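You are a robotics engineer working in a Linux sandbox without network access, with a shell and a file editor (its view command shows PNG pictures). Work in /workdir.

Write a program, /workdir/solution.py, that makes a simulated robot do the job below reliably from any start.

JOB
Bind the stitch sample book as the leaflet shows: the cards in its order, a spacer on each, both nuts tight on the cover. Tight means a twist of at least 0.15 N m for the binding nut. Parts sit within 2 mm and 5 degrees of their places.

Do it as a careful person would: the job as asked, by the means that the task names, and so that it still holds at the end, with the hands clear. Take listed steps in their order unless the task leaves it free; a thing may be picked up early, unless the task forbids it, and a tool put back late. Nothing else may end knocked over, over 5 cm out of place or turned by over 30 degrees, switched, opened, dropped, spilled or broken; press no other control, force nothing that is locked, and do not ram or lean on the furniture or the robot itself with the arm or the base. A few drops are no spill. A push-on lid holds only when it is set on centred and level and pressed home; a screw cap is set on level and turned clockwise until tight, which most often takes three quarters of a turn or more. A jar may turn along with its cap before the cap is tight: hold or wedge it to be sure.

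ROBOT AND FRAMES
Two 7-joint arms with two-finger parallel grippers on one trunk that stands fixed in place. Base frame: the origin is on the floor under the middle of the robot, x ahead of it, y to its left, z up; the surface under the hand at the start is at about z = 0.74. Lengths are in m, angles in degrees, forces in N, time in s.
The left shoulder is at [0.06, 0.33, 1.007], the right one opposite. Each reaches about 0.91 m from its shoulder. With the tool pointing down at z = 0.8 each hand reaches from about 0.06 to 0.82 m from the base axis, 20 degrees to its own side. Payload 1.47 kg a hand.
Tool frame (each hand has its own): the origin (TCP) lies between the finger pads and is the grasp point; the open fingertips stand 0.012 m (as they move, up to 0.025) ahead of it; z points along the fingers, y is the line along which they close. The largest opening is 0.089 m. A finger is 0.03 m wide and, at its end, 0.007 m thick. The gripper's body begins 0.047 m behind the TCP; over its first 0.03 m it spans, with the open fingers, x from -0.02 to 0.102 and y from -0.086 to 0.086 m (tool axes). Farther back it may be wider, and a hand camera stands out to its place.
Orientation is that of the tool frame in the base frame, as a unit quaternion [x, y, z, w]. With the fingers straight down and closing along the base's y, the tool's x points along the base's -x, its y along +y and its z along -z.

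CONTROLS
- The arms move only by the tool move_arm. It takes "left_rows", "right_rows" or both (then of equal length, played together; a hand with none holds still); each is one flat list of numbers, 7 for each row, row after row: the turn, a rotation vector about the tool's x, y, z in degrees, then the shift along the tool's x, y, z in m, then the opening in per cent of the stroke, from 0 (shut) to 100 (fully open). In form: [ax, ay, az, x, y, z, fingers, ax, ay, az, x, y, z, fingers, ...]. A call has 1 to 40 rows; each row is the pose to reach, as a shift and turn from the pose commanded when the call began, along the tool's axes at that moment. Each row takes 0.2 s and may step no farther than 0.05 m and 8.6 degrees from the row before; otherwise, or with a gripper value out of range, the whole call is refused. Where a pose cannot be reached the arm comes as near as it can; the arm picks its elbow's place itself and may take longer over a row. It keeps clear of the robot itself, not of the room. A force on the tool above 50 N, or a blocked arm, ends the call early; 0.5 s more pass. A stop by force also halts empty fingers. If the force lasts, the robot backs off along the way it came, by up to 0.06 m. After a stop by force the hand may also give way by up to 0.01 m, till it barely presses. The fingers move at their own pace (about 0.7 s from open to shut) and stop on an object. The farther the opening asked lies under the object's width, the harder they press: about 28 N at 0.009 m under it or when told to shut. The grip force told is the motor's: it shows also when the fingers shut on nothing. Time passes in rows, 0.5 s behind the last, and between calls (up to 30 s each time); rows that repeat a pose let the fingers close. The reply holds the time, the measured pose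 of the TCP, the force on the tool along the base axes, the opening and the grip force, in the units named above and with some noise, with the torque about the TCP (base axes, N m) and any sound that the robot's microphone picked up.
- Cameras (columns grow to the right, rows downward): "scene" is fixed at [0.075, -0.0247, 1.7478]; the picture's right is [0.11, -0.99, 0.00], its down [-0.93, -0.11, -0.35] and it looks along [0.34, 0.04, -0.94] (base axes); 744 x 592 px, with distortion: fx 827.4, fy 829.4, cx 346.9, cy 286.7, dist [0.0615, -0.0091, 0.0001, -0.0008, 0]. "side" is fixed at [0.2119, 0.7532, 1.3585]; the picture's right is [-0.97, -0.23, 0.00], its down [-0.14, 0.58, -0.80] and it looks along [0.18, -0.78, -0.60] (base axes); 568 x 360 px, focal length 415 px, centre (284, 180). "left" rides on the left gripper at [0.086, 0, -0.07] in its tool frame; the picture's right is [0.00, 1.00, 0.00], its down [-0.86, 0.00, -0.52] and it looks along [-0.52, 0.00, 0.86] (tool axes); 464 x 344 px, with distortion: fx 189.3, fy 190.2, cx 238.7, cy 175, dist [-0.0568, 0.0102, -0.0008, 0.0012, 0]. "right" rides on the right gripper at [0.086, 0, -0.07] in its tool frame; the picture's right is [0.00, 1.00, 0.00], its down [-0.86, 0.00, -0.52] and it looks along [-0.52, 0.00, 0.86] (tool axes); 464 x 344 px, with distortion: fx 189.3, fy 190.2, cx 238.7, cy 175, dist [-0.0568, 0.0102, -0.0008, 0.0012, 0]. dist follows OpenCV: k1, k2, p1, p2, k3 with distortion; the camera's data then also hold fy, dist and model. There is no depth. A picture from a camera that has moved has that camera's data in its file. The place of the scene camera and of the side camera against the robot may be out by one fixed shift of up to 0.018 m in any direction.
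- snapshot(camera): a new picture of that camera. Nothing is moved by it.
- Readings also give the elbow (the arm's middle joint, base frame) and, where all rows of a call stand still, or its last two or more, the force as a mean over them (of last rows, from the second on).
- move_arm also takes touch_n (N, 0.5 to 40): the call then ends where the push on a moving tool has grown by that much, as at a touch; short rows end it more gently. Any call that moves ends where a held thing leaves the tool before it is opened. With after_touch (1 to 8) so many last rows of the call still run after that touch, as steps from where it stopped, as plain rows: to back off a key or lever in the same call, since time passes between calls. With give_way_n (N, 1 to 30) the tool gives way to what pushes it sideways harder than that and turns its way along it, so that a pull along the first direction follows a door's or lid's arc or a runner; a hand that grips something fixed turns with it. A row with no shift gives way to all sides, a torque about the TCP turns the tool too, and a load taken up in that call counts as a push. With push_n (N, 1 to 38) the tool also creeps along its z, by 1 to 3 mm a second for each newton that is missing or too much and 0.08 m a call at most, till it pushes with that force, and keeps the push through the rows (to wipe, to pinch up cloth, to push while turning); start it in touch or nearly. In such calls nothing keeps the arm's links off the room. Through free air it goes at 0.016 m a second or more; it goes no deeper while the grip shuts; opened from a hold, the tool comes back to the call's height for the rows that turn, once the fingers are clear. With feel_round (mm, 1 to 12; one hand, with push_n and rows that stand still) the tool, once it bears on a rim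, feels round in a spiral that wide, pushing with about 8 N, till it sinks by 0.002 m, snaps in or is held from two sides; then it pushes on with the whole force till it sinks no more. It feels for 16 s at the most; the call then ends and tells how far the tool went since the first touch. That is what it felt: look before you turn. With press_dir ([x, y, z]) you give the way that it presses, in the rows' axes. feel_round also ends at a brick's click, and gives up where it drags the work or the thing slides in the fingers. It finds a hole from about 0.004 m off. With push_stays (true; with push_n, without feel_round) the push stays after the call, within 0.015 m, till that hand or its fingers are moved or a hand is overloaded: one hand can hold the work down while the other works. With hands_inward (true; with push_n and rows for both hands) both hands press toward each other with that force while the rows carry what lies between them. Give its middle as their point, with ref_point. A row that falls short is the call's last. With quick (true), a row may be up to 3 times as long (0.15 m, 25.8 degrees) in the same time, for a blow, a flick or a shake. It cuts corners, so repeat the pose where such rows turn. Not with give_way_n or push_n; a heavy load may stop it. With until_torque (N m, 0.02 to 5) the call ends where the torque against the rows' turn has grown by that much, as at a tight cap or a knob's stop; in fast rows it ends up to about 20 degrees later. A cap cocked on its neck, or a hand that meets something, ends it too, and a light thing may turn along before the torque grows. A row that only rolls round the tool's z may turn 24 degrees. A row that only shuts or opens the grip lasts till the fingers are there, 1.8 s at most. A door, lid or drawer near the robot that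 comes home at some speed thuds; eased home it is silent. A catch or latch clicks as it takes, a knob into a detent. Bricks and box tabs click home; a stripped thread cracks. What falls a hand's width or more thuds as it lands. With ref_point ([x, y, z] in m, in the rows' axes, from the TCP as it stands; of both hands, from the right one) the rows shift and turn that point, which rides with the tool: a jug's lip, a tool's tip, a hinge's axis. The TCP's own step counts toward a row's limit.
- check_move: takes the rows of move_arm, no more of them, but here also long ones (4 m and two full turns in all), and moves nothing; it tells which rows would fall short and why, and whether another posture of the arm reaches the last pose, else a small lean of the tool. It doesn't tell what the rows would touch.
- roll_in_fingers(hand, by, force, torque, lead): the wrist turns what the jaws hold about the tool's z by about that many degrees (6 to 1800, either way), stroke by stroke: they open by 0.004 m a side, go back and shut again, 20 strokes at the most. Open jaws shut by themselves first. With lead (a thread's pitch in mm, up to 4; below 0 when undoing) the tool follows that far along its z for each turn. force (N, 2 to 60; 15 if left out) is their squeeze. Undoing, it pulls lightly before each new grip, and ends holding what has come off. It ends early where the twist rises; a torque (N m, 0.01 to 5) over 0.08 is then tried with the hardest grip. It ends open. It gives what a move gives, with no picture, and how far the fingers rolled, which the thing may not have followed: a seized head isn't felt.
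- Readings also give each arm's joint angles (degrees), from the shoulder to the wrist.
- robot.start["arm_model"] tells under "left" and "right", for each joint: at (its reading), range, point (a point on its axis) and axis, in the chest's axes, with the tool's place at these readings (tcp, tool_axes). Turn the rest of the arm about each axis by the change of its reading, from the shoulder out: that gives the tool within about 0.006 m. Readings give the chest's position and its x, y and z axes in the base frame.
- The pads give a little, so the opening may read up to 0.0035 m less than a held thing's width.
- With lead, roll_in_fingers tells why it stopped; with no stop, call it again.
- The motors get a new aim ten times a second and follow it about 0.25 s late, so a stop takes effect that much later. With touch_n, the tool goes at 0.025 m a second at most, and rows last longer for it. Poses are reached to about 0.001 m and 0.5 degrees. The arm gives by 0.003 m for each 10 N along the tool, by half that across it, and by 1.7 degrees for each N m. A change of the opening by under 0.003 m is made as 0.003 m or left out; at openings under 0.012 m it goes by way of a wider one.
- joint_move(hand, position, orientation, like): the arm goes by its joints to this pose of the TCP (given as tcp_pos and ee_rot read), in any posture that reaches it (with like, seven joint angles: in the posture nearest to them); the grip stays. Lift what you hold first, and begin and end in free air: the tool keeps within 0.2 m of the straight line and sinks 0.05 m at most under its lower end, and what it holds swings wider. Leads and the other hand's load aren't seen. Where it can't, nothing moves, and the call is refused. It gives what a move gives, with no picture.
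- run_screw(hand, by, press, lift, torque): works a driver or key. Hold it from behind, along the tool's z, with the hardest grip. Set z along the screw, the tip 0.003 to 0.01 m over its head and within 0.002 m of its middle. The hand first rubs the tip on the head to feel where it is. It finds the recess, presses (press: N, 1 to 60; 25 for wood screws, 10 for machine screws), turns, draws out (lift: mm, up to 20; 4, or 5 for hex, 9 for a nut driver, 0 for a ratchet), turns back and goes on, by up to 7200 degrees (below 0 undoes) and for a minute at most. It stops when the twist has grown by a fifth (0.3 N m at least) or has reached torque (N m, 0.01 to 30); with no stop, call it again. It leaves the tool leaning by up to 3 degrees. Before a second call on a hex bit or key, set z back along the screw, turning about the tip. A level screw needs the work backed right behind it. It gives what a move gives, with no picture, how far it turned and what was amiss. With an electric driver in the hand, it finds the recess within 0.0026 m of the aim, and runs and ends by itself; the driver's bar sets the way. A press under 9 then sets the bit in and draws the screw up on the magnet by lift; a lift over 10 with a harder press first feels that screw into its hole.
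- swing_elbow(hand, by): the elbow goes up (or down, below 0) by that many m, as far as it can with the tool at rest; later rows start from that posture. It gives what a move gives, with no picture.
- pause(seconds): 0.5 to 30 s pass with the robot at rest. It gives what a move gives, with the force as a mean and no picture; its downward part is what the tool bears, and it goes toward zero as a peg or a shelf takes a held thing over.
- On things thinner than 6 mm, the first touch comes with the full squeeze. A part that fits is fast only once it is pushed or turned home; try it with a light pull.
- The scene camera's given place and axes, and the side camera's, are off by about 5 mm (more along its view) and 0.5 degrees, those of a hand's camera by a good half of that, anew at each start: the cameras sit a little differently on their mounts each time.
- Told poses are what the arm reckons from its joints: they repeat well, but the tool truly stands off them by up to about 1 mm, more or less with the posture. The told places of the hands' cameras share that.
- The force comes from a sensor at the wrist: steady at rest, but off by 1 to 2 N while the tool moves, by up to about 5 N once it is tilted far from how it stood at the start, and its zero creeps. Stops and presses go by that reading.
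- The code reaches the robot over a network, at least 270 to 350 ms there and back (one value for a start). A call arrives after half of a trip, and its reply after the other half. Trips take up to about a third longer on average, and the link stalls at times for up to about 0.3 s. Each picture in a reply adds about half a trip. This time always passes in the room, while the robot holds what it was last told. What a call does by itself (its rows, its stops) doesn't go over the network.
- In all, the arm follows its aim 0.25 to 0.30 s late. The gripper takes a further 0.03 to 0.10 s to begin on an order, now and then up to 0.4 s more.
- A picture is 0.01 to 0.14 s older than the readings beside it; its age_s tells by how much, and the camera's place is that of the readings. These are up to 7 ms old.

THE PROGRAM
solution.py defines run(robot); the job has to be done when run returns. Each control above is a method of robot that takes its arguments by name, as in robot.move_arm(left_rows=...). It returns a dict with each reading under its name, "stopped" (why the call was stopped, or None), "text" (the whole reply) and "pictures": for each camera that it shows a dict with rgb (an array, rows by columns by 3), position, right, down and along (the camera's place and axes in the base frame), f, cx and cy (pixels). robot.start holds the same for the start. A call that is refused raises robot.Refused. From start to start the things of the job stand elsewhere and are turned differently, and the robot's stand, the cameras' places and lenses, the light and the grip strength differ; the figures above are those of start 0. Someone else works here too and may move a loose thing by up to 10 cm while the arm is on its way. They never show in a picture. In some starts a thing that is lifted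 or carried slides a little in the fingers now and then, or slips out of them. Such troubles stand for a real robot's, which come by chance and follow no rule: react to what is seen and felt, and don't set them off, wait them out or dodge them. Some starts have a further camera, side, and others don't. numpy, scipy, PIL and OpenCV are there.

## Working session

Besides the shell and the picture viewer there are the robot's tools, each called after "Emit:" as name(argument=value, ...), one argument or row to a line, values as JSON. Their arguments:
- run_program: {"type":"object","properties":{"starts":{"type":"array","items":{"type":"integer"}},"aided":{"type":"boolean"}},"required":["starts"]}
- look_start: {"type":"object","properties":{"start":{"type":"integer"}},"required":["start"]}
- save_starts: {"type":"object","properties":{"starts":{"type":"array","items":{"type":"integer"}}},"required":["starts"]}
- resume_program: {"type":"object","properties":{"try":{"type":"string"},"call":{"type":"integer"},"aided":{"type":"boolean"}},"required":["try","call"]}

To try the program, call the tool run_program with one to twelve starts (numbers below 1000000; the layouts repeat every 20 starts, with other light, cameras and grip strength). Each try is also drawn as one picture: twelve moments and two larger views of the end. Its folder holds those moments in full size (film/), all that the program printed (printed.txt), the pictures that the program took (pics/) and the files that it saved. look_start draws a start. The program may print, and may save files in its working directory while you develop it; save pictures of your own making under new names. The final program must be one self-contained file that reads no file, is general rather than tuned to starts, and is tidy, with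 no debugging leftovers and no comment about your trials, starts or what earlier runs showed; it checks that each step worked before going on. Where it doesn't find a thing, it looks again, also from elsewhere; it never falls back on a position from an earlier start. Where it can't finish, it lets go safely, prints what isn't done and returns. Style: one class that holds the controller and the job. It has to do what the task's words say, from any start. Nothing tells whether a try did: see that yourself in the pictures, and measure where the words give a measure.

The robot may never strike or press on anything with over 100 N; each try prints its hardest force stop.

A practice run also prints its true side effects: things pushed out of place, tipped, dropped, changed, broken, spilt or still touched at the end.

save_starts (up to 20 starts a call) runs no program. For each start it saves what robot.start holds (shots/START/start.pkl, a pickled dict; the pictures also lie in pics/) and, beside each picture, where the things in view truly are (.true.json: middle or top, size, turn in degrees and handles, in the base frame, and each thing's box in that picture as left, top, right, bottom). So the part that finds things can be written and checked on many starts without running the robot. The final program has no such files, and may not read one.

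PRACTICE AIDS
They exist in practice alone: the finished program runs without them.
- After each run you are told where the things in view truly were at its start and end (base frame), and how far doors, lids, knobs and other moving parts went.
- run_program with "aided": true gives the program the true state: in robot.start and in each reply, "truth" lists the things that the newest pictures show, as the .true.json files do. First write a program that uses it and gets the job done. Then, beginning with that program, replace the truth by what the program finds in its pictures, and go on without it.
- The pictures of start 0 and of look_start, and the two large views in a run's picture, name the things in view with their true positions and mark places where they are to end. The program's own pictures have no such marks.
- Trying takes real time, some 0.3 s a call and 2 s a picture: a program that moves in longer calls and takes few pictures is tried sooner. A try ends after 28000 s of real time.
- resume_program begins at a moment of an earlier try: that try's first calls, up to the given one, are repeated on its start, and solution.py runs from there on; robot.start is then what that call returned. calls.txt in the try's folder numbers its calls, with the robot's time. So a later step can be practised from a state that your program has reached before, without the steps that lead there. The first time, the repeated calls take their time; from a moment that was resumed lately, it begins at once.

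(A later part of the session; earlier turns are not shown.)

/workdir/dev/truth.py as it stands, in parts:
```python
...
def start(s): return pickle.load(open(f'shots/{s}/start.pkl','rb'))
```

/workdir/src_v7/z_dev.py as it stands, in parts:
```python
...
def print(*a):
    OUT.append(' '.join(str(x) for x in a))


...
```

Emit:
run_program(
  starts=[1201,1202,1203,1204,1205,1206,1207,1208,1209,1210,1211,1212],
)

```text
start 1201: the program ran to its end; ended at 1074 s after 477 calls; force stops 0; side effects: none; picture: runs/029_start1201/film.png
truly, at the start (base frame, m): sample card middle [0.348, -0.325, 0.758], turned -90.0 degrees; spacer strip middle [0.38, 0.07, 0.756], turned 0.0 degrees; sample card middle [0.548, 0.245, 0.758], turned -90.0 degrees; spacer strip middle [0.38, 0.015, 0.756], turned 0.0 degrees; sample card middle [0.548, -0.325, 0.758], turned -90.0 degrees; spacer strip middle [0.38, -0.04, 0.756], turned 0.0 degrees; sample card middle [0.348, 0.245, 0.758], turned -90.0 degrees; spacer strip middle [0.38, -0.095, 0.756], turned 0.0 degrees; sample card middle [0.448, 0.245, 0.758], turned -90.0 degrees; spacer strip middle [0.38, -0.15, 0.756], turned 0.0 degrees; front cover middle [0.448, -0.325, 0.756], turned -90.0 degrees; binding nut middle [0.627, 0.071, 0.746], turned 130.0 degrees; binding nut middle [0.541, -0.205, 0.752], turned 87.0 degrees; book parts board middle [0.448, -0.04, 0.747], turned -90.0 degrees; back cover middle [0.523, -0.04, 0.768], turned -90.0 degrees; sample book leaflet middle [0.769, 0.064, 0.873], turned -88.0 degrees
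truly, at the end (base frame, m): sample card middle [0.523, -0.04, 0.753], turned -91.0 degrees; spacer strip middle [0.543, -0.039, 0.76], turned 90.0 degrees; sample card middle [0.523, -0.039, 0.759], turned -90.0 degrees; spacer strip middle [0.543, -0.04, 0.772], turned 90.0 degrees; sample card middle [0.523, -0.039, 0.765], turned -90.0 degrees; spacer strip middle [0.543, -0.039, 0.778], turned 89.0 degrees; sample card middle [0.524, -0.039, 0.771], turned -91.0 degrees; spacer strip middle [0.543, -0.039, 0.766], turned -90.0 degrees; sample card middle [0.523, -0.039, 0.777], turned -91.0 degrees; spacer strip middle [0.543, -0.04, 0.754], turned -91.0 degrees; front cover middle [0.523, -0.039, 0.781], turned -90.0 degrees; binding nut middle [0.544, 0.011, 0.789], turned -72.0 degrees; binding nut middle [0.543, -0.089, 0.789], turned -72.0 degrees; teal stitched napkin middle [0.636, 0.552, 0.741], its own corners [[0.768, 0.431, 0.741], [0.759, 0.675, 0.742], [0.512, 0.668, 0.741], [0.521, 0.425, 0.743]], 100% lying open
The book is bound and both nuts are tight.

start 1202: the program ran to its end; ended at 848 s after 373 calls; force stops 0; side effects: none; picture: runs/029_start1202/film.png
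truly, at the start (base frame, m): sample card middle [0.398, -0.375, 0.758], turned -90.0 degrees; spacer strip middle [0.43, 0.02, 0.756], turned 0.0 degrees; sample card middle [0.598, 0.195, 0.758], turned -90.0 degrees; spacer strip middle [0.43, -0.035, 0.756], turned 0.0 degrees; sample card middle [0.598, -0.375, 0.758], turned -90.0 degrees; spacer strip middle [0.43, -0.09, 0.756], turned 0.0 degrees; sample card middle [0.398, 0.195, 0.758], turned -90.0 degrees; spacer strip middle [0.43, -0.145, 0.756], turned 0.0 degrees; sample card middle [0.498, 0.195, 0.758], turned -90.0 degrees; spacer strip middle [0.43, -0.2, 0.756], turned 0.0 degrees; front cover middle [0.498, -0.375, 0.756], turned -90.0 degrees; binding nut middle [0.665, 0.117, 0.749], turned 150.0 degrees; binding nut middle [0.398, -0.257, 0.752], turned 63.0 degrees; book parts board middle [0.498, -0.09, 0.747], turned -90.0 degrees; back cover middle [0.573, -0.09, 0.768], turned -90.0 degrees
truly, at the end (base frame, m): sample card middle [0.573, -0.089, 0.753], turned -90.0 degrees; spacer strip middle [0.593, -0.09, 0.76], turned -91.0 degrees; sample card middle [0.573, -0.09, 0.759], turned -91.0 degrees; spacer strip middle [0.593, -0.09, 0.772], turned -90.0 degrees; sample card middle [0.573, -0.09, 0.765], turned -91.0 degrees; spacer strip middle [0.593, -0.09, 0.778], turned -91.0 degrees; sample card middle [0.574, -0.089, 0.771], turned -91.0 degrees; spacer strip middle [0.593, -0.09, 0.766], turned -91.0 degrees; sample card middle [0.573, -0.089, 0.777], turned -91.0 degrees; spacer strip middle [0.593, -0.089, 0.754], turned -90.0 degrees; front cover middle [0.573, -0.09, 0.781], turned -91.0 degrees; binding nut middle [0.594, -0.04, 0.789], turned 18.0 degrees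; binding nut middle [0.593, -0.14, 0.789], turned 20.0 degrees; book parts board middle [0.498, -0.09, 0.747], turned -90.0 degrees
The book is bound and both nuts are tight.

start 1203: the program ran to its end; ended at 860 s after 381 calls; force stops 0; side effects: none; picture: runs/029_start1203/film.png
truly, at the start (base frame, m): sample card middle [0.398, -0.275, 0.758], turned -90.0 degrees; spacer strip middle [0.43, 0.12, 0.756], turned 0.0 degrees; sample card middle [0.598, 0.295, 0.758], turned -90.0 degrees; spacer strip middle [0.43, 0.065, 0.756], turned 0.0 degrees; sample card middle [0.598, -0.275, 0.758], turned -90.0 degrees; spacer strip middle [0.43, 0.01, 0.756], turned 0.0 degrees; sample card middle [0.398, 0.295, 0.758], turned -90.0 degrees; spacer strip middle [0.43, -0.045, 0.756], turned 0.0 degrees; sample card middle [0.498, 0.295, 0.758], turned -90.0 degrees; spacer strip middle [0.43, -0.1, 0.756], turned 0.0 degrees; front cover middle [0.498, -0.275, 0.756], turned -90.0 degrees; binding nut middle [0.615, 0.172, 0.752], turned 36.0 degrees; binding nut middle [0.345, -0.16, 0.752], turned 28.0 degrees; book parts board middle [0.498, 0.01, 0.747], turned -90.0 degrees; back cover middle [0.573, 0.01, 0.768], turned -90.0 degrees; sample book leaflet middle [0.798, -0.007, 0.873], turned -84.0 degrees
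truly, at the end (base frame, m): sample card middle [0.574, 0.01, 0.753], turned -90.0 degrees; spacer strip middle [0.594, 0.01, 0.76], turned 90.0 degrees; sample card middle [0.574, 0.01, 0.759], turned -90.0 degrees; spacer strip middle [0.593, 0.01, 0.772], turned 90.0 degrees; sample card middle [0.573, 0.01, 0.765], turned -90.0 degrees; spacer strip middle [0.594, 0.01, 0.778], turned 90.0 degrees; sample card middle [0.574, 0.011, 0.771], turned -90.0 degrees; spacer strip middle [0.594, 0.01, 0.766], turned 90.0 degrees; sample card middle [0.574, 0.011, 0.777], turned -90.0 degrees; spacer strip middle [0.594, 0.01, 0.754], turned 90.0 degrees; front cover middle [0.574, 0.01, 0.781], turned -90.0 degrees; binding nut middle [0.594, 0.06, 0.789], turned 4.0 degrees; binding nut middle [0.594, -0.04, 0.789], turned -116.0 degrees
The book is bound and both nuts are tight.

start 1204: the program ran to its end; ended at 897 s after 403 calls; force stops 0; side effects: none; picture: runs/029_start1204/film.png
truly, at the start (base frame, m): sample card middle [0.298, -0.375, 0.758], turned -90.0 degrees; spacer strip middle [0.33, 0.02, 0.756], turned 0.0 degrees; sample card middle [0.498, 0.195, 0.758], turned -90.0 degrees; spacer strip middle [0.33, -0.035, 0.756], turned 0.0 degrees; sample card middle [0.498, -0.375, 0.758], turned -90.0 degrees; spacer strip middle [0.33, -0.09, 0.756], turned 0.0 degrees; sample card middle [0.298, 0.195, 0.758], turned -90.0 degrees; spacer strip middle [0.33, -0.145, 0.756], turned 0.0 degrees; sample card middle [0.398, 0.195, 0.758], turned -90.0 degrees; spacer strip middle [0.33, -0.2, 0.756], turned 0.0 degrees; front cover middle [0.398, -0.375, 0.756], turned -90.0 degrees; binding nut middle [0.566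, 0.14, 0.747], turned -35.0 degrees; binding nut middle [0.33, -0.27, 0.752], turned 144.0 degrees; back cover middle [0.473, -0.09, 0.768], turned -90.0 degrees; book parts board middle [0.398, -0.09, 0.747], turned -90.0 degrees; sample book leaflet middle [0.716, -0.14, 0.873], turned -80.0 degrees
truly, at the end (base frame, m): sample card middle [0.473, -0.091, 0.753], turned -91.0 degrees; spacer strip middle [0.493, -0.091, 0.76], turned 89.0 degrees; sample card middle [0.472, -0.09, 0.759], turned -91.0 degrees; spacer strip middle [0.493, -0.09, 0.772], turned 89.0 degrees; sample card middle [0.474, -0.091, 0.765], turned -91.0 degrees; spacer strip middle [0.493, -0.09, 0.778], turned 90.0 degrees; sample card middle [0.473, -0.091, 0.771], turned -91.0 degrees; spacer strip middle [0.493, -0.091, 0.766], turned -91.0 degrees; sample card middle [0.473, -0.09, 0.777], turned -91.0 degrees; spacer strip middle [0.492, -0.09, 0.754], turned -91.0 degrees; front cover middle [0.473, -0.09, 0.781], turned -91.0 degrees; binding nut middle [0.494, -0.041, 0.789], turned 15.0 degrees; binding nut middle [0.493, -0.141, 0.789], turned 117.0 degrees; teal stitched napkin middle [0.586, 0.502, 0.741], its own corners [[0.718, 0.38, 0.741], [0.709, 0.624, 0.742], [0.463, 0.618, 0.741], [0.471, 0.374, 0.743]], 100% lying open; book parts board middle [0.398, -0.09, 0.747], turned -90.0 degrees; back cover middle [0.473, -0.09, 0.768], turned -91.0 degrees
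The book is bound and both nuts are tight.

start 1205: the program ran to its end; ended at 1226 s after 534 calls; force stops 0; side effects: none; picture: runs/029_start1205/film.png
truly, at the start (base frame, m): sample card middle [0.298, -0.375, 0.758], turned -90.0 degrees; spacer strip middle [0.33, 0.02, 0.756], turned 0.0 degrees; sample card middle [0.498, 0.195, 0.758], turned -90.0 degrees; spacer strip middle [0.33, -0.035, 0.756], turned 0.0 degrees; sample card middle [0.498, -0.375, 0.758], turned -90.0 degrees; spacer strip middle [0.33, -0.09, 0.756], turned 0.0 degrees; sample card middle [0.298, 0.195, 0.758], turned -90.0 degrees; spacer strip middle [0.33, -0.145, 0.756], turned 0.0 degrees; sample card middle [0.398, 0.195, 0.758], turned -90.0 degrees; spacer strip middle [0.33, -0.2, 0.756], turned 0.0 degrees; front cover middle [0.398, -0.375, 0.756], turned -90.0 degrees; binding nut middle [0.571, 0.112, 0.746], turned -61.0 degrees; binding nut middle [0.434, -0.263, 0.752], turned 118.0 degrees; back cover middle [0.473, -0.09, 0.768], turned -90.0 degrees; book parts board middle [0.398, -0.09, 0.747], turned -90.0 degrees; sample book leaflet middle [0.72, -0.126, 0.873], turned -95.0 degrees
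truly, at the end (base frame, m): sample card middle [0.474, -0.091, 0.753], turned -90.0 degrees; spacer strip middle [0.494, -0.091, 0.76], turned -90.0 degrees; sample card middle [0.474, -0.091, 0.759], turned -90.0 degrees; spacer strip middle [0.494, -0.091, 0.772], turned -90.0 degrees; sample card middle [0.474, -0.091, 0.765], turned -90.0 degrees; spacer strip middle [0.494, -0.091, 0.778], turned -90.0 degrees; sample card middle [0.474, -0.091, 0.771], turned -90.0 degrees; sample card middle [0.474, -0.091, 0.777], turned -89.0 degrees; front cover middle [0.474, -0.091, 0.781], turned -90.0 degrees; binding nut middle [0.494, -0.041, 0.789], turned -28.0 degrees; binding nut middle [0.494, -0.141, 0.789], turned 64.0 degrees; teal stitched napkin middle [0.586, 0.502, 0.741], its own corners [[0.718, 0.38, 0.741], [0.709, 0.624, 0.742], [0.463, 0.618, 0.741], [0.471, 0.374, 0.743]], 100% lying open; book parts board middle [0.398, -0.09, 0.747], turned -90.0 degrees; back cover middle [0.474, -0.091, 0.768], turned -90.0 degrees
The book is bound and both nuts are tight.

start 1206: the program ran to its end; ended at 1000 s after 427 calls; force stops 0; side effects: none; picture: runs/029_start1206/film.png
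truly, at the start (base frame, m): sample card middle [0.348, -0.425, 0.758], turned -90.0 degrees; spacer strip middle [0.38, -0.03, 0.756], turned 0.0 degrees; sample card middle [0.548, 0.145, 0.758], turned -90.0 degrees; spacer strip middle [0.38, -0.085, 0.756], turned 0.0 degrees; sample card middle [0.548, -0.425, 0.758], turned -90.0 degrees; spacer strip middle [0.38, -0.14, 0.756], turned 0.0 degrees; sample card middle [0.348, 0.145, 0.758], turned -90.0 degrees; spacer strip middle [0.38, -0.195, 0.756], turned 0.0 degrees; sample card middle [0.448, 0.145, 0.758], turned -90.0 degrees; spacer strip middle [0.38, -0.25, 0.756], turned 0.0 degrees; front cover middle [0.448, -0.425, 0.756], turned -90.0 degrees; binding nut middle [0.614, -0.168, 0.749], turned 149.0 degrees; binding nut middle [0.591, -0.265, 0.752], turned 125.0 degrees; book parts board middle [0.448, -0.14, 0.747], turned -90.0 degrees; back cover middle [0.523, -0.14, 0.768], turned -90.0 degrees; sample book leaflet middle [0.765, -0.169, 0.873], turned -82.0 degrees
truly, at the end (base frame, m): sample card middle [0.524, -0.139, 0.753], turned -90.0 degrees; spacer strip middle [0.543, -0.139, 0.772], turned -91.0 degrees; sample card middle [0.523, -0.139, 0.759], turned -91.0 degrees; spacer strip middle [0.543, -0.139, 0.778], turned 89.0 degrees; sample card middle [0.524, -0.139, 0.765], turned -91.0 degrees; spacer strip middle [0.544, -0.139, 0.766], turned 89.0 degrees; sample card middle [0.523, -0.138, 0.771], turned -91.0 degrees; spacer strip middle [0.543, -0.139, 0.76], turned 89.0 degrees; sample card middle [0.524, -0.139, 0.777], turned -91.0 degrees; spacer strip middle [0.544, -0.14, 0.754], turned 90.0 degrees; front cover middle [0.523, -0.139, 0.781], turned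 -90.0 degrees; binding nut middle [0.544, -0.089, 0.789], turned -162.0 degrees; binding nut middle [0.543, -0.189, 0.789], turned 71.0 degrees; book parts board middle [0.448, -0.14, 0.747], turned -90.0 degrees; back cover middle [0.523, -0.139, 0.768], turned -91.0 degrees; teal stitched napkin middle [0.636, 0.452, 0.741], its own corners [[0.768, 0.331, 0.741], [0.759, 0.575, 0.742], [0.512, 0.568, 0.741], [0.521, 0.325, 0.743]], 100% lying open
The book is bound and both nuts are tight.

start 1207: the program ran to its end; ended at 1015 s after 435 calls; force stops 0; side effects: none; picture: runs/029_start1207/film.png
truly, at the start (base frame, m): sample card middle [0.398, -0.325, 0.758], turned -90.0 degrees; spacer strip middle [0.43, 0.07, 0.756], turned 0.0 degrees; sample card middle [0.598, 0.245, 0.758], turned -90.0 degrees; spacer strip middle [0.43, 0.015, 0.756], turned 0.0 degrees; sample card middle [0.598, -0.325, 0.758], turned -90.0 degrees; spacer strip middle [0.43, -0.04, 0.756], turned 0.0 degrees; sample card middle [0.398, 0.245, 0.758], turned -90.0 degrees; spacer strip middle [0.43, -0.095, 0.756], turned 0.0 degrees; sample card middle [0.498, 0.245, 0.758], turned -90.0 degrees; spacer strip middle [0.43, -0.15, 0.756], turned 0.0 degrees; front cover middle [0.498, -0.325, 0.756], turned -90.0 degrees; binding nut middle [0.638, 0.103, 0.752], turned 37.0 degrees; binding nut middle [0.646, -0.213, 0.752], turned 67.0 degrees; book parts board middle [0.498, -0.04, 0.747], turned -90.0 degrees; back cover middle [0.573, -0.04, 0.768], turned -90.0 degrees
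truly, at the end (base frame, m): sample card middle [0.573, -0.041, 0.753], turned -90.0 degrees; spacer strip middle [0.594, -0.04, 0.76], turned 90.0 degrees; sample card middle [0.574, -0.04, 0.759], turned -90.0 degrees; spacer strip middle [0.594, -0.04, 0.772], turned -90.0 degrees; sample card middle [0.573, -0.041, 0.765], turned -91.0 degrees; spacer strip middle [0.593, -0.04, 0.778], turned -90.0 degrees; sample card middle [0.574, -0.04, 0.771], turned -90.0 degrees; spacer strip middle [0.593, -0.041, 0.766], turned 89.0 degrees; sample card middle [0.574, -0.04, 0.777], turned -90.0 degrees; spacer strip middle [0.593, -0.041, 0.754], turned 90.0 degrees; front cover middle [0.573, -0.041, 0.781], turned -90.0 degrees; binding nut middle [0.593, -0.091, 0.789], turned -14.0 degrees; binding nut middle [0.594, 0.009, 0.789], turned -70.0 degrees
The book is bound and both nuts are tight.

start 1208: the program ran to its end; ended at 863 s after 361 calls; force stops 0; side effects: none; picture: runs/029_start1208/film.png
truly, at the start (base frame, m): sample card middle [0.398, -0.325, 0.758], turned -90.0 degrees; spacer strip middle [0.43, 0.07, 0.756], turned 0.0 degrees; sample card middle [0.598, 0.245, 0.758], turned -90.0 degrees; spacer strip middle [0.43, 0.015, 0.756], turned 0.0 degrees; sample card middle [0.598, -0.325, 0.758], turned -90.0 degrees; spacer strip middle [0.43, -0.04, 0.756], turned 0.0 degrees; sample card middle [0.398, 0.245, 0.758], turned -90.0 degrees; spacer strip middle [0.43, -0.095, 0.756], turned 0.0 degrees; sample card middle [0.498, 0.245, 0.758], turned -90.0 degrees; spacer strip middle [0.43, -0.15, 0.756], turned 0.0 degrees; front cover middle [0.498, -0.325, 0.756], turned -90.0 degrees; binding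 nut middle [0.631, 0.108, 0.752], turned 89.0 degrees; binding nut middle [0.324, -0.025, 0.746], turned 64.0 degrees; book parts board middle [0.498, -0.04, 0.747], turned -90.0 degrees; back cover middle [0.573, -0.04, 0.768], turned -90.0 degrees; sample book leaflet middle [0.808, -0.119, 0.873], turned -93.0 degrees
truly, at the end (base frame, m): sample card middle [0.572, -0.04, 0.753], turned -91.0 degrees; spacer strip middle [0.594, -0.04, 0.76], turned -91.0 degrees; sample card middle [0.572, -0.04, 0.759], turned -91.0 degrees; spacer strip middle [0.593, -0.04, 0.772], turned -90.0 degrees; sample card middle [0.572, -0.04, 0.765], turned -91.0 degrees; spacer strip middle [0.593, -0.04, 0.778], turned 89.0 degrees; sample card middle [0.573, -0.04, 0.771], turned -90.0 degrees; spacer strip middle [0.593, -0.04, 0.766], turned 89.0 degrees; sample card middle [0.573, -0.039, 0.777], turned -91.0 degrees; spacer strip middle [0.594, -0.04, 0.754], turned -91.0 degrees; front cover middle [0.573, -0.04, 0.781], turned -91.0 degrees; binding nut middle [0.594, 0.01, 0.789], turned 35.0 degrees; binding nut middle [0.593, -0.09, 0.789], turned 15.0 degrees
The book is bound and both nuts are tight.

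start 1209: the program ran to its end; ended at 964 s after 425 calls; force stops 0; side effects: none; picture: runs/029_start1209/film.png
truly, at the start (base frame, m): sample card middle [0.398, -0.325, 0.758], turned -90.0 degrees; spacer strip middle [0.43, 0.07, 0.756], turned 0.0 degrees; sample card middle [0.598, 0.245, 0.758], turned -90.0 degrees; spacer strip middle [0.43, 0.015, 0.756], turned 0.0 degrees; sample card middle [0.598, -0.325, 0.758], turned -90.0 degrees; spacer strip middle [0.43, -0.04, 0.756], turned 0.0 degrees; sample card middle [0.398, 0.245, 0.758], turned -90.0 degrees; spacer strip middle [0.43, -0.095, 0.756], turned 0.0 degrees; sample card middle [0.498, 0.245, 0.758], turned -90.0 degrees; spacer strip middle [0.43, -0.15, 0.756], turned 0.0 degrees; front cover middle [0.498, -0.325, 0.756], turned -90.0 degrees; binding nut middle [0.664, 0.172, 0.749], turned 110.0 degrees; binding nut middle [0.56, -0.174, 0.752], turned -80.0 degrees; book parts board middle [0.498, -0.04, 0.747], turned -90.0 degrees; back cover middle [0.573, -0.04, 0.768], turned -90.0 degrees
truly, at the end (base frame, m): sample card middle [0.574, -0.041, 0.753], turned -90.0 degrees; spacer strip middle [0.594, -0.04, 0.76], turned -90.0 degrees; sample card middle [0.574, -0.04, 0.759], turned -90.0 degrees; spacer strip middle [0.594, -0.04, 0.772], turned -90.0 degrees; sample card middle [0.574, -0.04, 0.765], turned -90.0 degrees; spacer strip middle [0.594, -0.039, 0.778], turned -90.0 degrees; sample card middle [0.574, -0.04, 0.771], turned -90.0 degrees; spacer strip middle [0.594, -0.04, 0.766], turned -90.0 degrees; sample card middle [0.574, -0.039, 0.777], turned -90.0 degrees; spacer strip middle [0.594, -0.04, 0.754], turned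 -90.0 degrees; front cover middle [0.574, -0.04, 0.781], turned -90.0 degrees; binding nut middle [0.594, 0.01, 0.789], turned -26.0 degrees; binding nut middle [0.594, -0.09, 0.789], turned -128.0 degrees
The book is bound and both nuts are tight.

start 1210: the program ran to its end; ended at 863 s after 382 calls; force stops 0; side effects: none; picture: runs/029_start1210/film.png
truly, at the start (base frame, m): sample card middle [0.348, -0.275, 0.758], turned -90.0 degrees; spacer strip middle [0.38, 0.12, 0.756], turned 0.0 degrees; sample card middle [0.548, 0.295, 0.758], turned -90.0 degrees; spacer strip middle [0.38, 0.065, 0.756], turned 0.0 degrees; sample card middle [0.548, -0.275, 0.758], turned -90.0 degrees; spacer strip middle [0.38, 0.01, 0.756], turned 0.0 degrees; sample card middle [0.348, 0.295, 0.758], turned -90.0 degrees; spacer strip middle [0.38, -0.045, 0.756], turned 0.0 degrees; sample card middle [0.448, 0.295, 0.758], turned -90.0 degrees; spacer strip middle [0.38, -0.1, 0.756], turned 0.0 degrees; front cover middle [0.448, -0.275, 0.756], turned -90.0 degrees; binding nut middle [0.619, 0.073, 0.747], turned 120.0 degrees; binding nut middle [0.587, -0.142, 0.752], turned 41.0 degrees; book parts board middle [0.448, 0.01, 0.747], turned -90.0 degrees; back cover middle [0.523, 0.01, 0.768], turned -90.0 degrees; sample book leaflet middle [0.77, -0.048, 0.873], turned -87.0 degrees
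truly, at the end (base frame, m): sample card middle [0.522, 0.009, 0.753], turned -90.0 degrees; spacer strip middle [0.542, 0.01, 0.76], turned -90.0 degrees; sample card middle [0.522, 0.009, 0.759], turned -90.0 degrees; spacer strip middle [0.543, 0.01, 0.772], turned -90.0 degrees; sample card middle [0.522, 0.01, 0.765], turned -90.0 degrees; spacer strip middle [0.542, 0.01, 0.778], turned -90.0 degrees; sample card middle [0.522, 0.009, 0.771], turned -90.0 degrees; spacer strip middle [0.542, 0.009, 0.766], turned 90.0 degrees; sample card middle [0.523, 0.01, 0.777], turned -90.0 degrees; spacer strip middle [0.542, 0.009, 0.754], turned 90.0 degrees; front cover middle [0.523, 0.009, 0.781], turned -90.0 degrees; binding nut middle [0.542, 0.06, 0.789], turned 64.0 degrees; binding nut middle [0.542, -0.04, 0.789], turned -8.0 degrees
The book is bound and both nuts are tight.

start 1211: the program ran to its end; ended at 829 s after 369 calls; force stops 0; side effects: none; picture: runs/029_start1211/film.png
truly, at the start (base frame, m): sample card middle [0.348, -0.325, 0.758], turned -90.0 degrees; spacer strip middle [0.38, 0.07, 0.756], turned 0.0 degrees; sample card middle [0.548, 0.245, 0.758], turned -90.0 degrees; spacer strip middle [0.38, 0.015, 0.756], turned 0.0 degrees; sample card middle [0.548, -0.325, 0.758], turned -90.0 degrees; spacer strip middle [0.38, -0.04, 0.756], turned 0.0 degrees; sample card middle [0.348, 0.245, 0.758], turned -90.0 degrees; spacer strip middle [0.38, -0.095, 0.756], turned 0.0 degrees; sample card middle [0.448, 0.245, 0.758], turned -90.0 degrees; spacer strip middle [0.38, -0.15, 0.756], turned 0.0 degrees; front cover middle [0.448, -0.325, 0.756], turned -90.0 degrees; binding nut middle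 [0.622, 0.147, 0.746], turned 120.0 degrees; binding nut middle [0.591, -0.217, 0.752], turned 46.0 degrees; book parts board middle [0.448, -0.04, 0.747], turned -90.0 degrees; back cover middle [0.523, -0.04, 0.768], turned -90.0 degrees; sample book leaflet middle [0.749, -0.098, 0.873], turned -89.0 degrees
truly, at the end (base frame, m): sample card middle [0.523, -0.04, 0.753], turned -91.0 degrees; spacer strip middle [0.543, -0.04, 0.76], turned 90.0 degrees; sample card middle [0.523, -0.04, 0.759], turned -90.0 degrees; spacer strip middle [0.543, -0.04, 0.772], turned 90.0 degrees; sample card middle [0.523, -0.04, 0.765], turned -90.0 degrees; spacer strip middle [0.543, -0.04, 0.778], turned 89.0 degrees; sample card middle [0.524, -0.039, 0.771], turned -90.0 degrees; spacer strip middle [0.543, -0.04, 0.766], turned 90.0 degrees; sample card middle [0.523, -0.04, 0.777], turned -91.0 degrees; spacer strip middle [0.544, -0.041, 0.754], turned 89.0 degrees; front cover middle [0.523, -0.04, 0.781], turned -90.0 degrees; binding nut middle [0.543, 0.01, 0.789], turned 65.0 degrees; binding nut middle [0.543, -0.09, 0.789], turned -3.0 degrees; teal stitched napkin middle [0.636, 0.552, 0.741], its own corners [[0.768, 0.431, 0.741], [0.759, 0.675, 0.742], [0.512, 0.668, 0.741], [0.521, 0.425, 0.743]], 100% lying open
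The book is bound and both nuts are tight.

start 1212: the program ran to its end; ended at 820 s after 364 calls; force stops 0; side effects: none; picture: runs/029_start1212/film.png
truly, at the start (base frame, m): sample card middle [0.398, -0.275, 0.758], turned -90.0 degrees; spacer strip middle [0.43, 0.12, 0.756], turned 0.0 degrees; sample card middle [0.598, 0.295, 0.758], turned -90.0 degrees; spacer strip middle [0.43, 0.065, 0.756], turned 0.0 degrees; sample card middle [0.598, -0.275, 0.758], turned -90.0 degrees; spacer strip middle [0.43, 0.01, 0.756], turned 0.0 degrees; sample card middle [0.398, 0.295, 0.758], turned -90.0 degrees; spacer strip middle [0.43, -0.045, 0.756], turned 0.0 degrees; sample card middle [0.498, 0.295, 0.758], turned -90.0 degrees; spacer strip middle [0.43, -0.1, 0.756], turned 0.0 degrees; front cover middle [0.498, -0.275, 0.756], turned -90.0 degrees; binding nut middle [0.652, 0.027, 0.752], turned -78.0 degrees; binding nut middle [0.641, -0.159, 0.752], turned 105.0 degrees; book parts board middle [0.498, 0.01, 0.747], turned -90.0 degrees; back cover middle [0.573, 0.01, 0.768], turned -90.0 degrees
truly, at the end (base frame, m): sample card middle [0.573, 0.01, 0.753], turned -90.0 degrees; spacer strip middle [0.593, 0.01, 0.76], turned -91.0 degrees; sample card middle [0.574, 0.01, 0.759], turned -91.0 degrees; spacer strip middle [0.593, 0.011, 0.772], turned -91.0 degrees; sample card middle [0.573, 0.01, 0.765], turned -90.0 degrees; spacer strip middle [0.593, 0.01, 0.778], turned -91.0 degrees; sample card middle [0.574, 0.01, 0.771], turned -90.0 degrees; spacer strip middle [0.593, 0.01, 0.766], turned 90.0 degrees; sample card middle [0.573, 0.011, 0.777], turned -91.0 degrees; spacer strip middle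 [0.594, 0.01, 0.754], turned 89.0 degrees; front cover middle [0.573, 0.01, 0.781], turned -90.0 degrees; binding nut middle [0.594, 0.06, 0.789], turned 148.0 degrees; binding nut middle [0.593, -0.04, 0.789], turned 55.0 degrees
The book is bound and both nuts are tight.
```

```bash
cd /workdir && cp solution.py solution_final_v7.py && ls runs/029_start1205 runs/029_start1205/film | head -40; wc runs/029_start1205/calls.txt; head -3 runs/029_start1205/calls.txt | cut -c1-400; grep -n -i "torque" runs/029_start1205/calls.txt | tail -5 | cut -c1-500; grep -i -c -E "left the tool|slip|thud" runs/029_start*/calls.txt
```

```text
runs/029_start1205:
calls.txt
film
film.png
pics
printed.txt
solution.py

runs/029_start1205/film:
00_0s.png
01_45s.png
02_87s.png
03_135s.png
04_191s.png
05_267s.png
06_422s.png
07_592s.png
08_771s.png
09_902s.png
10_1059s.png
11_1226s.png
  534  2136 11158 runs/029_start1205/calls.txt
1 7.0 s move_arm
2 12.5 s move_arm
3 18.1 s move_arm
runs/029_start1201/calls.txt:0
runs/029_start1202/calls.txt:0
runs/029_start1203/calls.txt:0
runs/029_start1204/calls.txt:0
runs/029_start1205/calls.txt:0
runs/029_start1206/calls.txt:0
runs/029_start1207/calls.txt:0
runs/029_start1208/calls.txt:0
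runs/029_start1209/calls.txt:0
runs/029_start1210/calls.txt:0
runs/029_start1211/calls.txt:0
runs/029_start1212/calls.txt:0
```

View /workdir/runs/029_start1205/film.png

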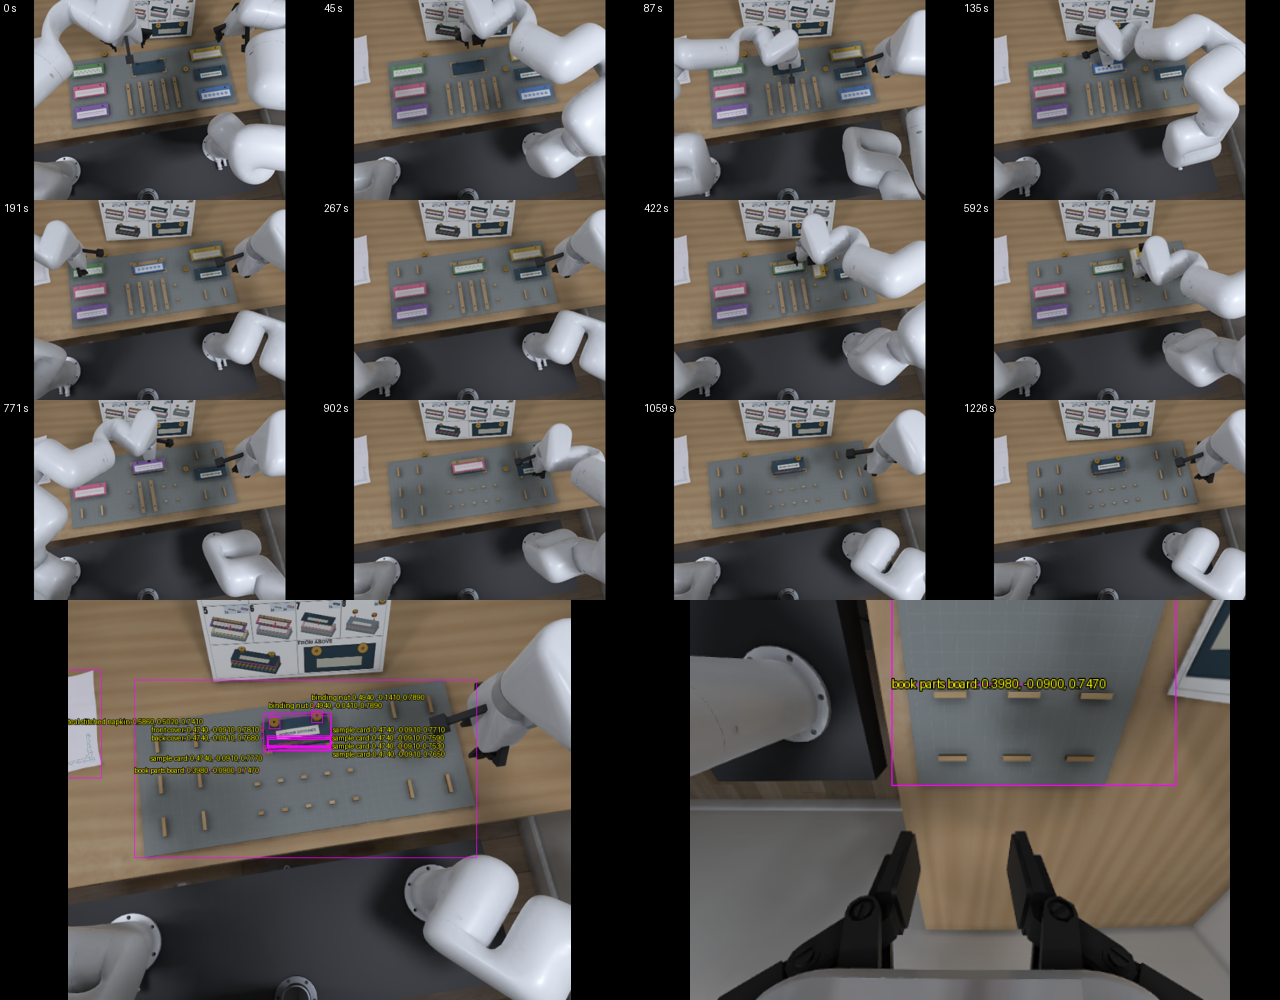

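```bash
cd /workdir && for r in runs/028_start*; do echo -n "$r: "; grep "'until_torque': 0.26" $r/trace.txt | grep -i "stopped" | grep -o "Tz[-0-9.]*" | tr '\n' ' '; echo; done; ls runs/029_start1205/pics | head -5; python3 - <<'E'
import glob,re
for d in sorted(glob.glob('/workdir/runs/029_start*')):
    c=[l.split() for l in open(d+'/calls.txt')]
    s=''.join({'move_arm':'m','snapshot':'S','pause':'p','joint_move':'J'}.get(x[3],'?') for x in c)
    print(d[-4:],len(c),s.count('S'),[(c[m.start()][1],s[:m.start()].count('S'),m.group().count('S')) for m in re.finditer(r'S(mS){2,}',s)])
E
```

```text
runs/028_start100: Tz0.02 Tz-0.08 Tz-0.06 
runs/028_start102: Tz-0.07 Tz-0.13 Tz-0.08 
runs/028_start104: Tz-0.04 Tz0.06 Tz-0.04 
runs/028_start107: Tz-0.03 Tz-0.06 Tz0.08 
runs/028_start108: Tz-0.10 Tz-0.12 Tz-0.15 
runs/028_start110: Tz-0.08 Tz-0.07 Tz-0.08 
runs/028_start112: Tz-0.07 Tz-0.07 Tz-0.03 
runs/028_start113: Tz-0.05 Tz-0.05 Tz-0.11 
runs/028_start115: Tz0.00 Tz-0.06 Tz0.02 
runs/028_start116: Tz-0.10 Tz-0.06 Tz0.01 
runs/028_start118: Tz-0.03 Tz-0.15 Tz-0.07 
runs/028_start119: Tz-0.12 Tz-0.08 Tz0.08 
000_left.json
000_left.png
000_right.json
000_right.png
000_scene.json
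1201 477 82 [('30.8', 1, 3), ('68.0', 4, 3), ('200.3', 15, 3), ('300.3', 23, 4), ('349.3', 27, 3), ('411.8', 32, 4), ('702.0', 54, 3), ('728.9', 59, 3), ('777.9', 62, 3), ('800.6', 67, 3), ('833.4', 72, 3), ('949.0', 77, 3)]
1202 373 54 [('31.3', 2, 3), ('57.9', 5, 3), ('563.0', 41, 3), ('678.9', 46, 3), ('711.5', 49, 3)]
1203 381 60 [('30.6', 1, 3), ('57.1', 4, 3), ('544.4', 40, 3), ('567.9', 44, 3), ('598.8', 47, 3), ('721.6', 52, 6)]
1204 403 63 [('31.9', 2, 4), ('63.5', 6, 3), ('110.8', 11, 3), ('604.0', 46, 3), ('623.4', 50, 3), ('736.5', 55, 3), ('767.0', 58, 3)]
1205 534 84 [('47.0', 1, 3), ('73.1', 4, 3), ('305.0', 20, 3), ('344.1', 23, 3), ('382.5', 26, 3), ('419.9', 29, 3), ('458.5', 32, 3), ('498.1', 35, 3), ('536.7', 38, 3), ('576.2', 41, 3), ('606.2', 44, 3), ('680.1', 51, 3), ('948.5', 71, 3), ('1063.9', 76, 3), ('1096.4', 79, 3)]
1206 425 65 [('31.1', 1, 3), ('57.7', 4, 3), ('170.3', 12, 3), ('336.9', 25, 3), ('640.9', 47, 3), ('708.3', 52, 3), ('821.7', 57, 3), ('864.9', 60, 3)]
1207 435 66 [('31.0', 1, 3), ('57.8', 4, 3), ('112.4', 9, 3), ('163.5', 12, 3), ('367.3', 27, 3), ('408.8', 30, 3), ('721.8', 53, 3), ('845.2', 58, 3), ('878.7', 61, 3)]
1208 361 54 [('21.0', 2, 3), ('53.0', 5, 3), ('80.4', 8, 3), ('598.2', 44, 3), ('724.6', 49, 3)]
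1209 425 68 [('30.1', 1, 3), ('56.9', 4, 3), ('557.4', 40, 3), ('675.3', 45, 3), ('719.1', 48, 3), ('725.6', 51, 4), ('766.1', 55, 3), ('798.9', 59, 3), ('829.9', 63, 3)]
1210 382 59 [('31.0', 1, 3), ('56.9', 4, 3), ('226.3', 18, 3), ('316.6', 26, 3), ('583.3', 46, 3), ('696.9', 51, 3), ('729.7', 54, 3)]
1211 369 53 [('29.1', 1, 3), ('65.5', 4, 3), ('288.0', 20, 3), ('589.3', 43, 3), ('699.4', 48, 3)]
1212 364 53 [('30.5', 1, 3), ('56.7', 4, 3), ('542.2', 40, 3), ('652.2', 45, 3), ('689.2', 48, 3)]
```

```bash
cd /workdir && ls runs/029_start1205/pics/*.png | sed -n 20,52p | xargs -n1 basename | tr '\n' ' '; cat > dev/cs.py <<'E'
import sys,glob,cv2,numpy as np,os
run,cols,sc=sys.argv[1],int(sys.argv[2]),float(sys.argv[3]);ims=[]
for a in sys.argv[4:]:
    r,i=(a.split(':') if ':' in a else (run,a))
    fs=[f for f in sorted(glob.glob(f'runs/{r}/pics/*.png')) if not os.path.basename(f).startswith('000')]
    f=fs[int(i)];im=cv2.imread(f);im=(255*(im/255.)**.8).astype(np.uint8);k=sc*464/im.shape[1];im=cv2.resize(im,None,fx=k,fy=k,interpolation=cv2.INTER_AREA)[:int(300*sc)]
    im=np.ascontiguousarray(im);cv2.putText(im,r[-4:]+' '+str(i)+' '+os.path.basename(f)[:-4],(3,14),0,.45,(0,255,0),1);ims.append(im)
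H=max(i.shape[0] for i in ims);W=max(i.shape[1] for i in ims)
ims=[cv2.copyMakeBorder(i,0,H-i.shape[0],0,W-i.shape[1],0) for i in ims]
while len(ims)%cols: ims.append(np.zeros_like(ims[0]))
cv2.imwrite('v/a.png',np.vstack([np.hstack(ims[j:j+cols]) for j in range(0,len(ims),cols)]))
E
python3 dev/cs.py 029_start1205 4 0.75 18 19 20 23 26 29 32 35 38 41 44 47
```

```text
108_left.png 119_left.png 126_left.png 129_left.png 144_right.png 156_right.png 158_right.png 160_right.png 174_right.png 176_right.png 178_right.png 193_right.png 195_right.png 197_right.png 210_right.png 213_right.png 215_right.png 228_right.png 230_right.png 232_right.png 246_right.png 249_right.png 251_right.png 265_right.png 267_right.png 269_right.png 283_right.png 285_right.png 287_right.png 296_right.png 298_right.png 300_right.png 310_right.png 
```

View /workdir/v/a.png

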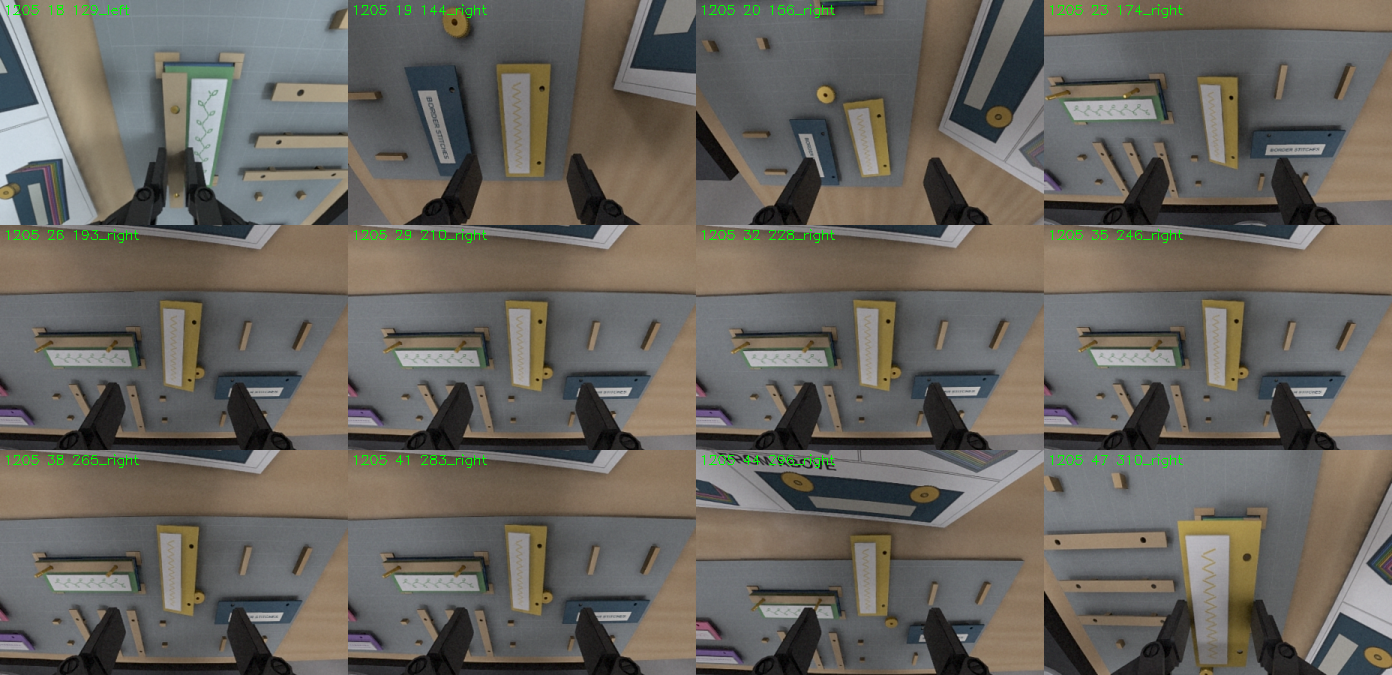

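```bash
cd /workdir && ls && wc -l solution.py src/* && cmp solution.py solution_final_v7.py && echo same && cat build.sh && cat src/z_dev.py
```

```text
__pycache__
build.sh
dev
exp
pics
runs
shots
solution.py
solution_final_v7.py
src
src_v1
src_v2
src_v3
src_v4
src_v5
src_v6
src_v7
start0
v
  1871 solution.py
   472 src/a_vision.py
   278 src/b_find.py
  1147 src/c_job.py
    88 src/z_dev.py
  3856 total
same
#!/bin/bash
# usage: build.sh clean | build.sh dev [stop stage]
cd /workdir
if [ "$1" = clean ]; then cat src/a_vision.py src/b_find.py src/c_job.py | grep -v '# DEV$' > solution.py
else cat src/a_vision.py src/b_find.py src/c_job.py src/z_dev.py > solution.py; echo "STOP_AT = '$2'" >> solution.py; fi
python3 -m py_compile solution.py && wc -l solution.py


import pickle, time, traceback
T0 = time.time()
LOG = []
OUT = []
real_print = print


def print(*a):
    OUT.append(' '.join(str(x) for x in a))


np.set_printoptions(precision=2, suppress=True, linewidth=200)


def fmt(x):
    if isinstance(x, np.ndarray) and x.shape == (6,):
        return '[%.1f %.1f %.1f | %.2f %.2f %.2f]' % (*(x[:3] * 1e3), *(x[3:] / DEG))
    if isinstance(x, (list, tuple)):
        return '(' + ' '.join(fmt(y) for y in x) + ')'
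    if isinstance(x, float):
        return '%.4g' % x
    return str(x)


def note(tag, *a):
    if tag == 'play':
        s, n, e, o, astray = a
        r = s.readings
        extra = [l for l in r['text'].split('\n') if not l.startswith(('left_', 'right_', 'chest', 'clock', 'stopped', 'left joints', 'right joints'))]
        print('   #%d t%.0f w%.0f %s n%d %s y%.0f j%.0f e%s F%s Tz%.2f g%.1f/%.0f %s %s %s %s' % (
            CALLS[0], r['clock'], time.time() - T0, s.hand[0], n, fmt(tuple(s.reading('tcp_pos'))), yaw_of(s.arm.aim), s.wrist(s.hand), fmt(e),
            fmt(s.reading('wrist_force')), s.reading('ft_torque')[2], s.reading('finger_gap') * 1e3, s.reading('grip_force'),
            o or '', 'ASTRAY' if astray else '', (r['stopped'] or '').replace('the force on the tool changed by as much as was asked','TOUCH').split('; the commanded')[0][:110], [x[:150] for x in extra if x] or ''))
    else:
        print(tag, *[fmt(x) for x in a])


def stage(name, binder):
    print('STAGE', name, binder.readings['clock'], round(time.time() - T0), CALLS[0])
    state = {k: v for k, v in vars(binder).items() if k != 'robot'}
    pickle.dump(state, open('state_%s.pkl' % name, 'wb'))
    if name == STOP_AT:
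        raise RuntimeError('dev stop')


CALLS = [0]
DROP = []
make = Binder


class Spy:
    def __init__(self, robot):
        self._r, self.start, self.Refused, self.last = robot, robot.start, robot.Refused, robot.start

    def __getattr__(self, name):
        def call(**k):
            CALLS[0] += 1
            drop = name == 'move_arm' and DROP and DROP.pop()
            if drop:
                key = next(x for x in k if x.endswith('_rows'))
                rows = np.array(k[key]).reshape(-1, 7)
                at = int(drop * len(rows))
                rows[at:, 6] += 17
                k[key] = rows[:at + 3].ravel().tolist()
                print('INJECTED drop at row', at, 'of', len(rows))
            r = getattr(self._r, name)(**k)
            if drop:
                r['stopped'] = 'the held thing left the tool'
            if name == 'snapshot':
                print('   #%d PIC %d %s' % (CALLS[0], len(LOG), k['camera']))
                LOG.append((len(LOG), k['camera'], dict(r), dict(self.last)))
            else:
                self.last = r
            return r
        return call


def run(robot):
    try:
        make(Spy(robot)).run()
    except Exception:
        print(traceback.format_exc())
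    print('wall', time.time() - T0, 'epoch', T0)
    pickle.dump(LOG, open('log.pkl', 'wb'))
    open('trace.txt', 'w').write('\n'.join(OUT) + '\n')
    real_print('\n'.join((l[-500:] if l.startswith('Trace') else l[:160]) for l in OUT if l.startswith(('Stopped', 'The book', 'Traceback', 'wall', 'EXP'))))
```

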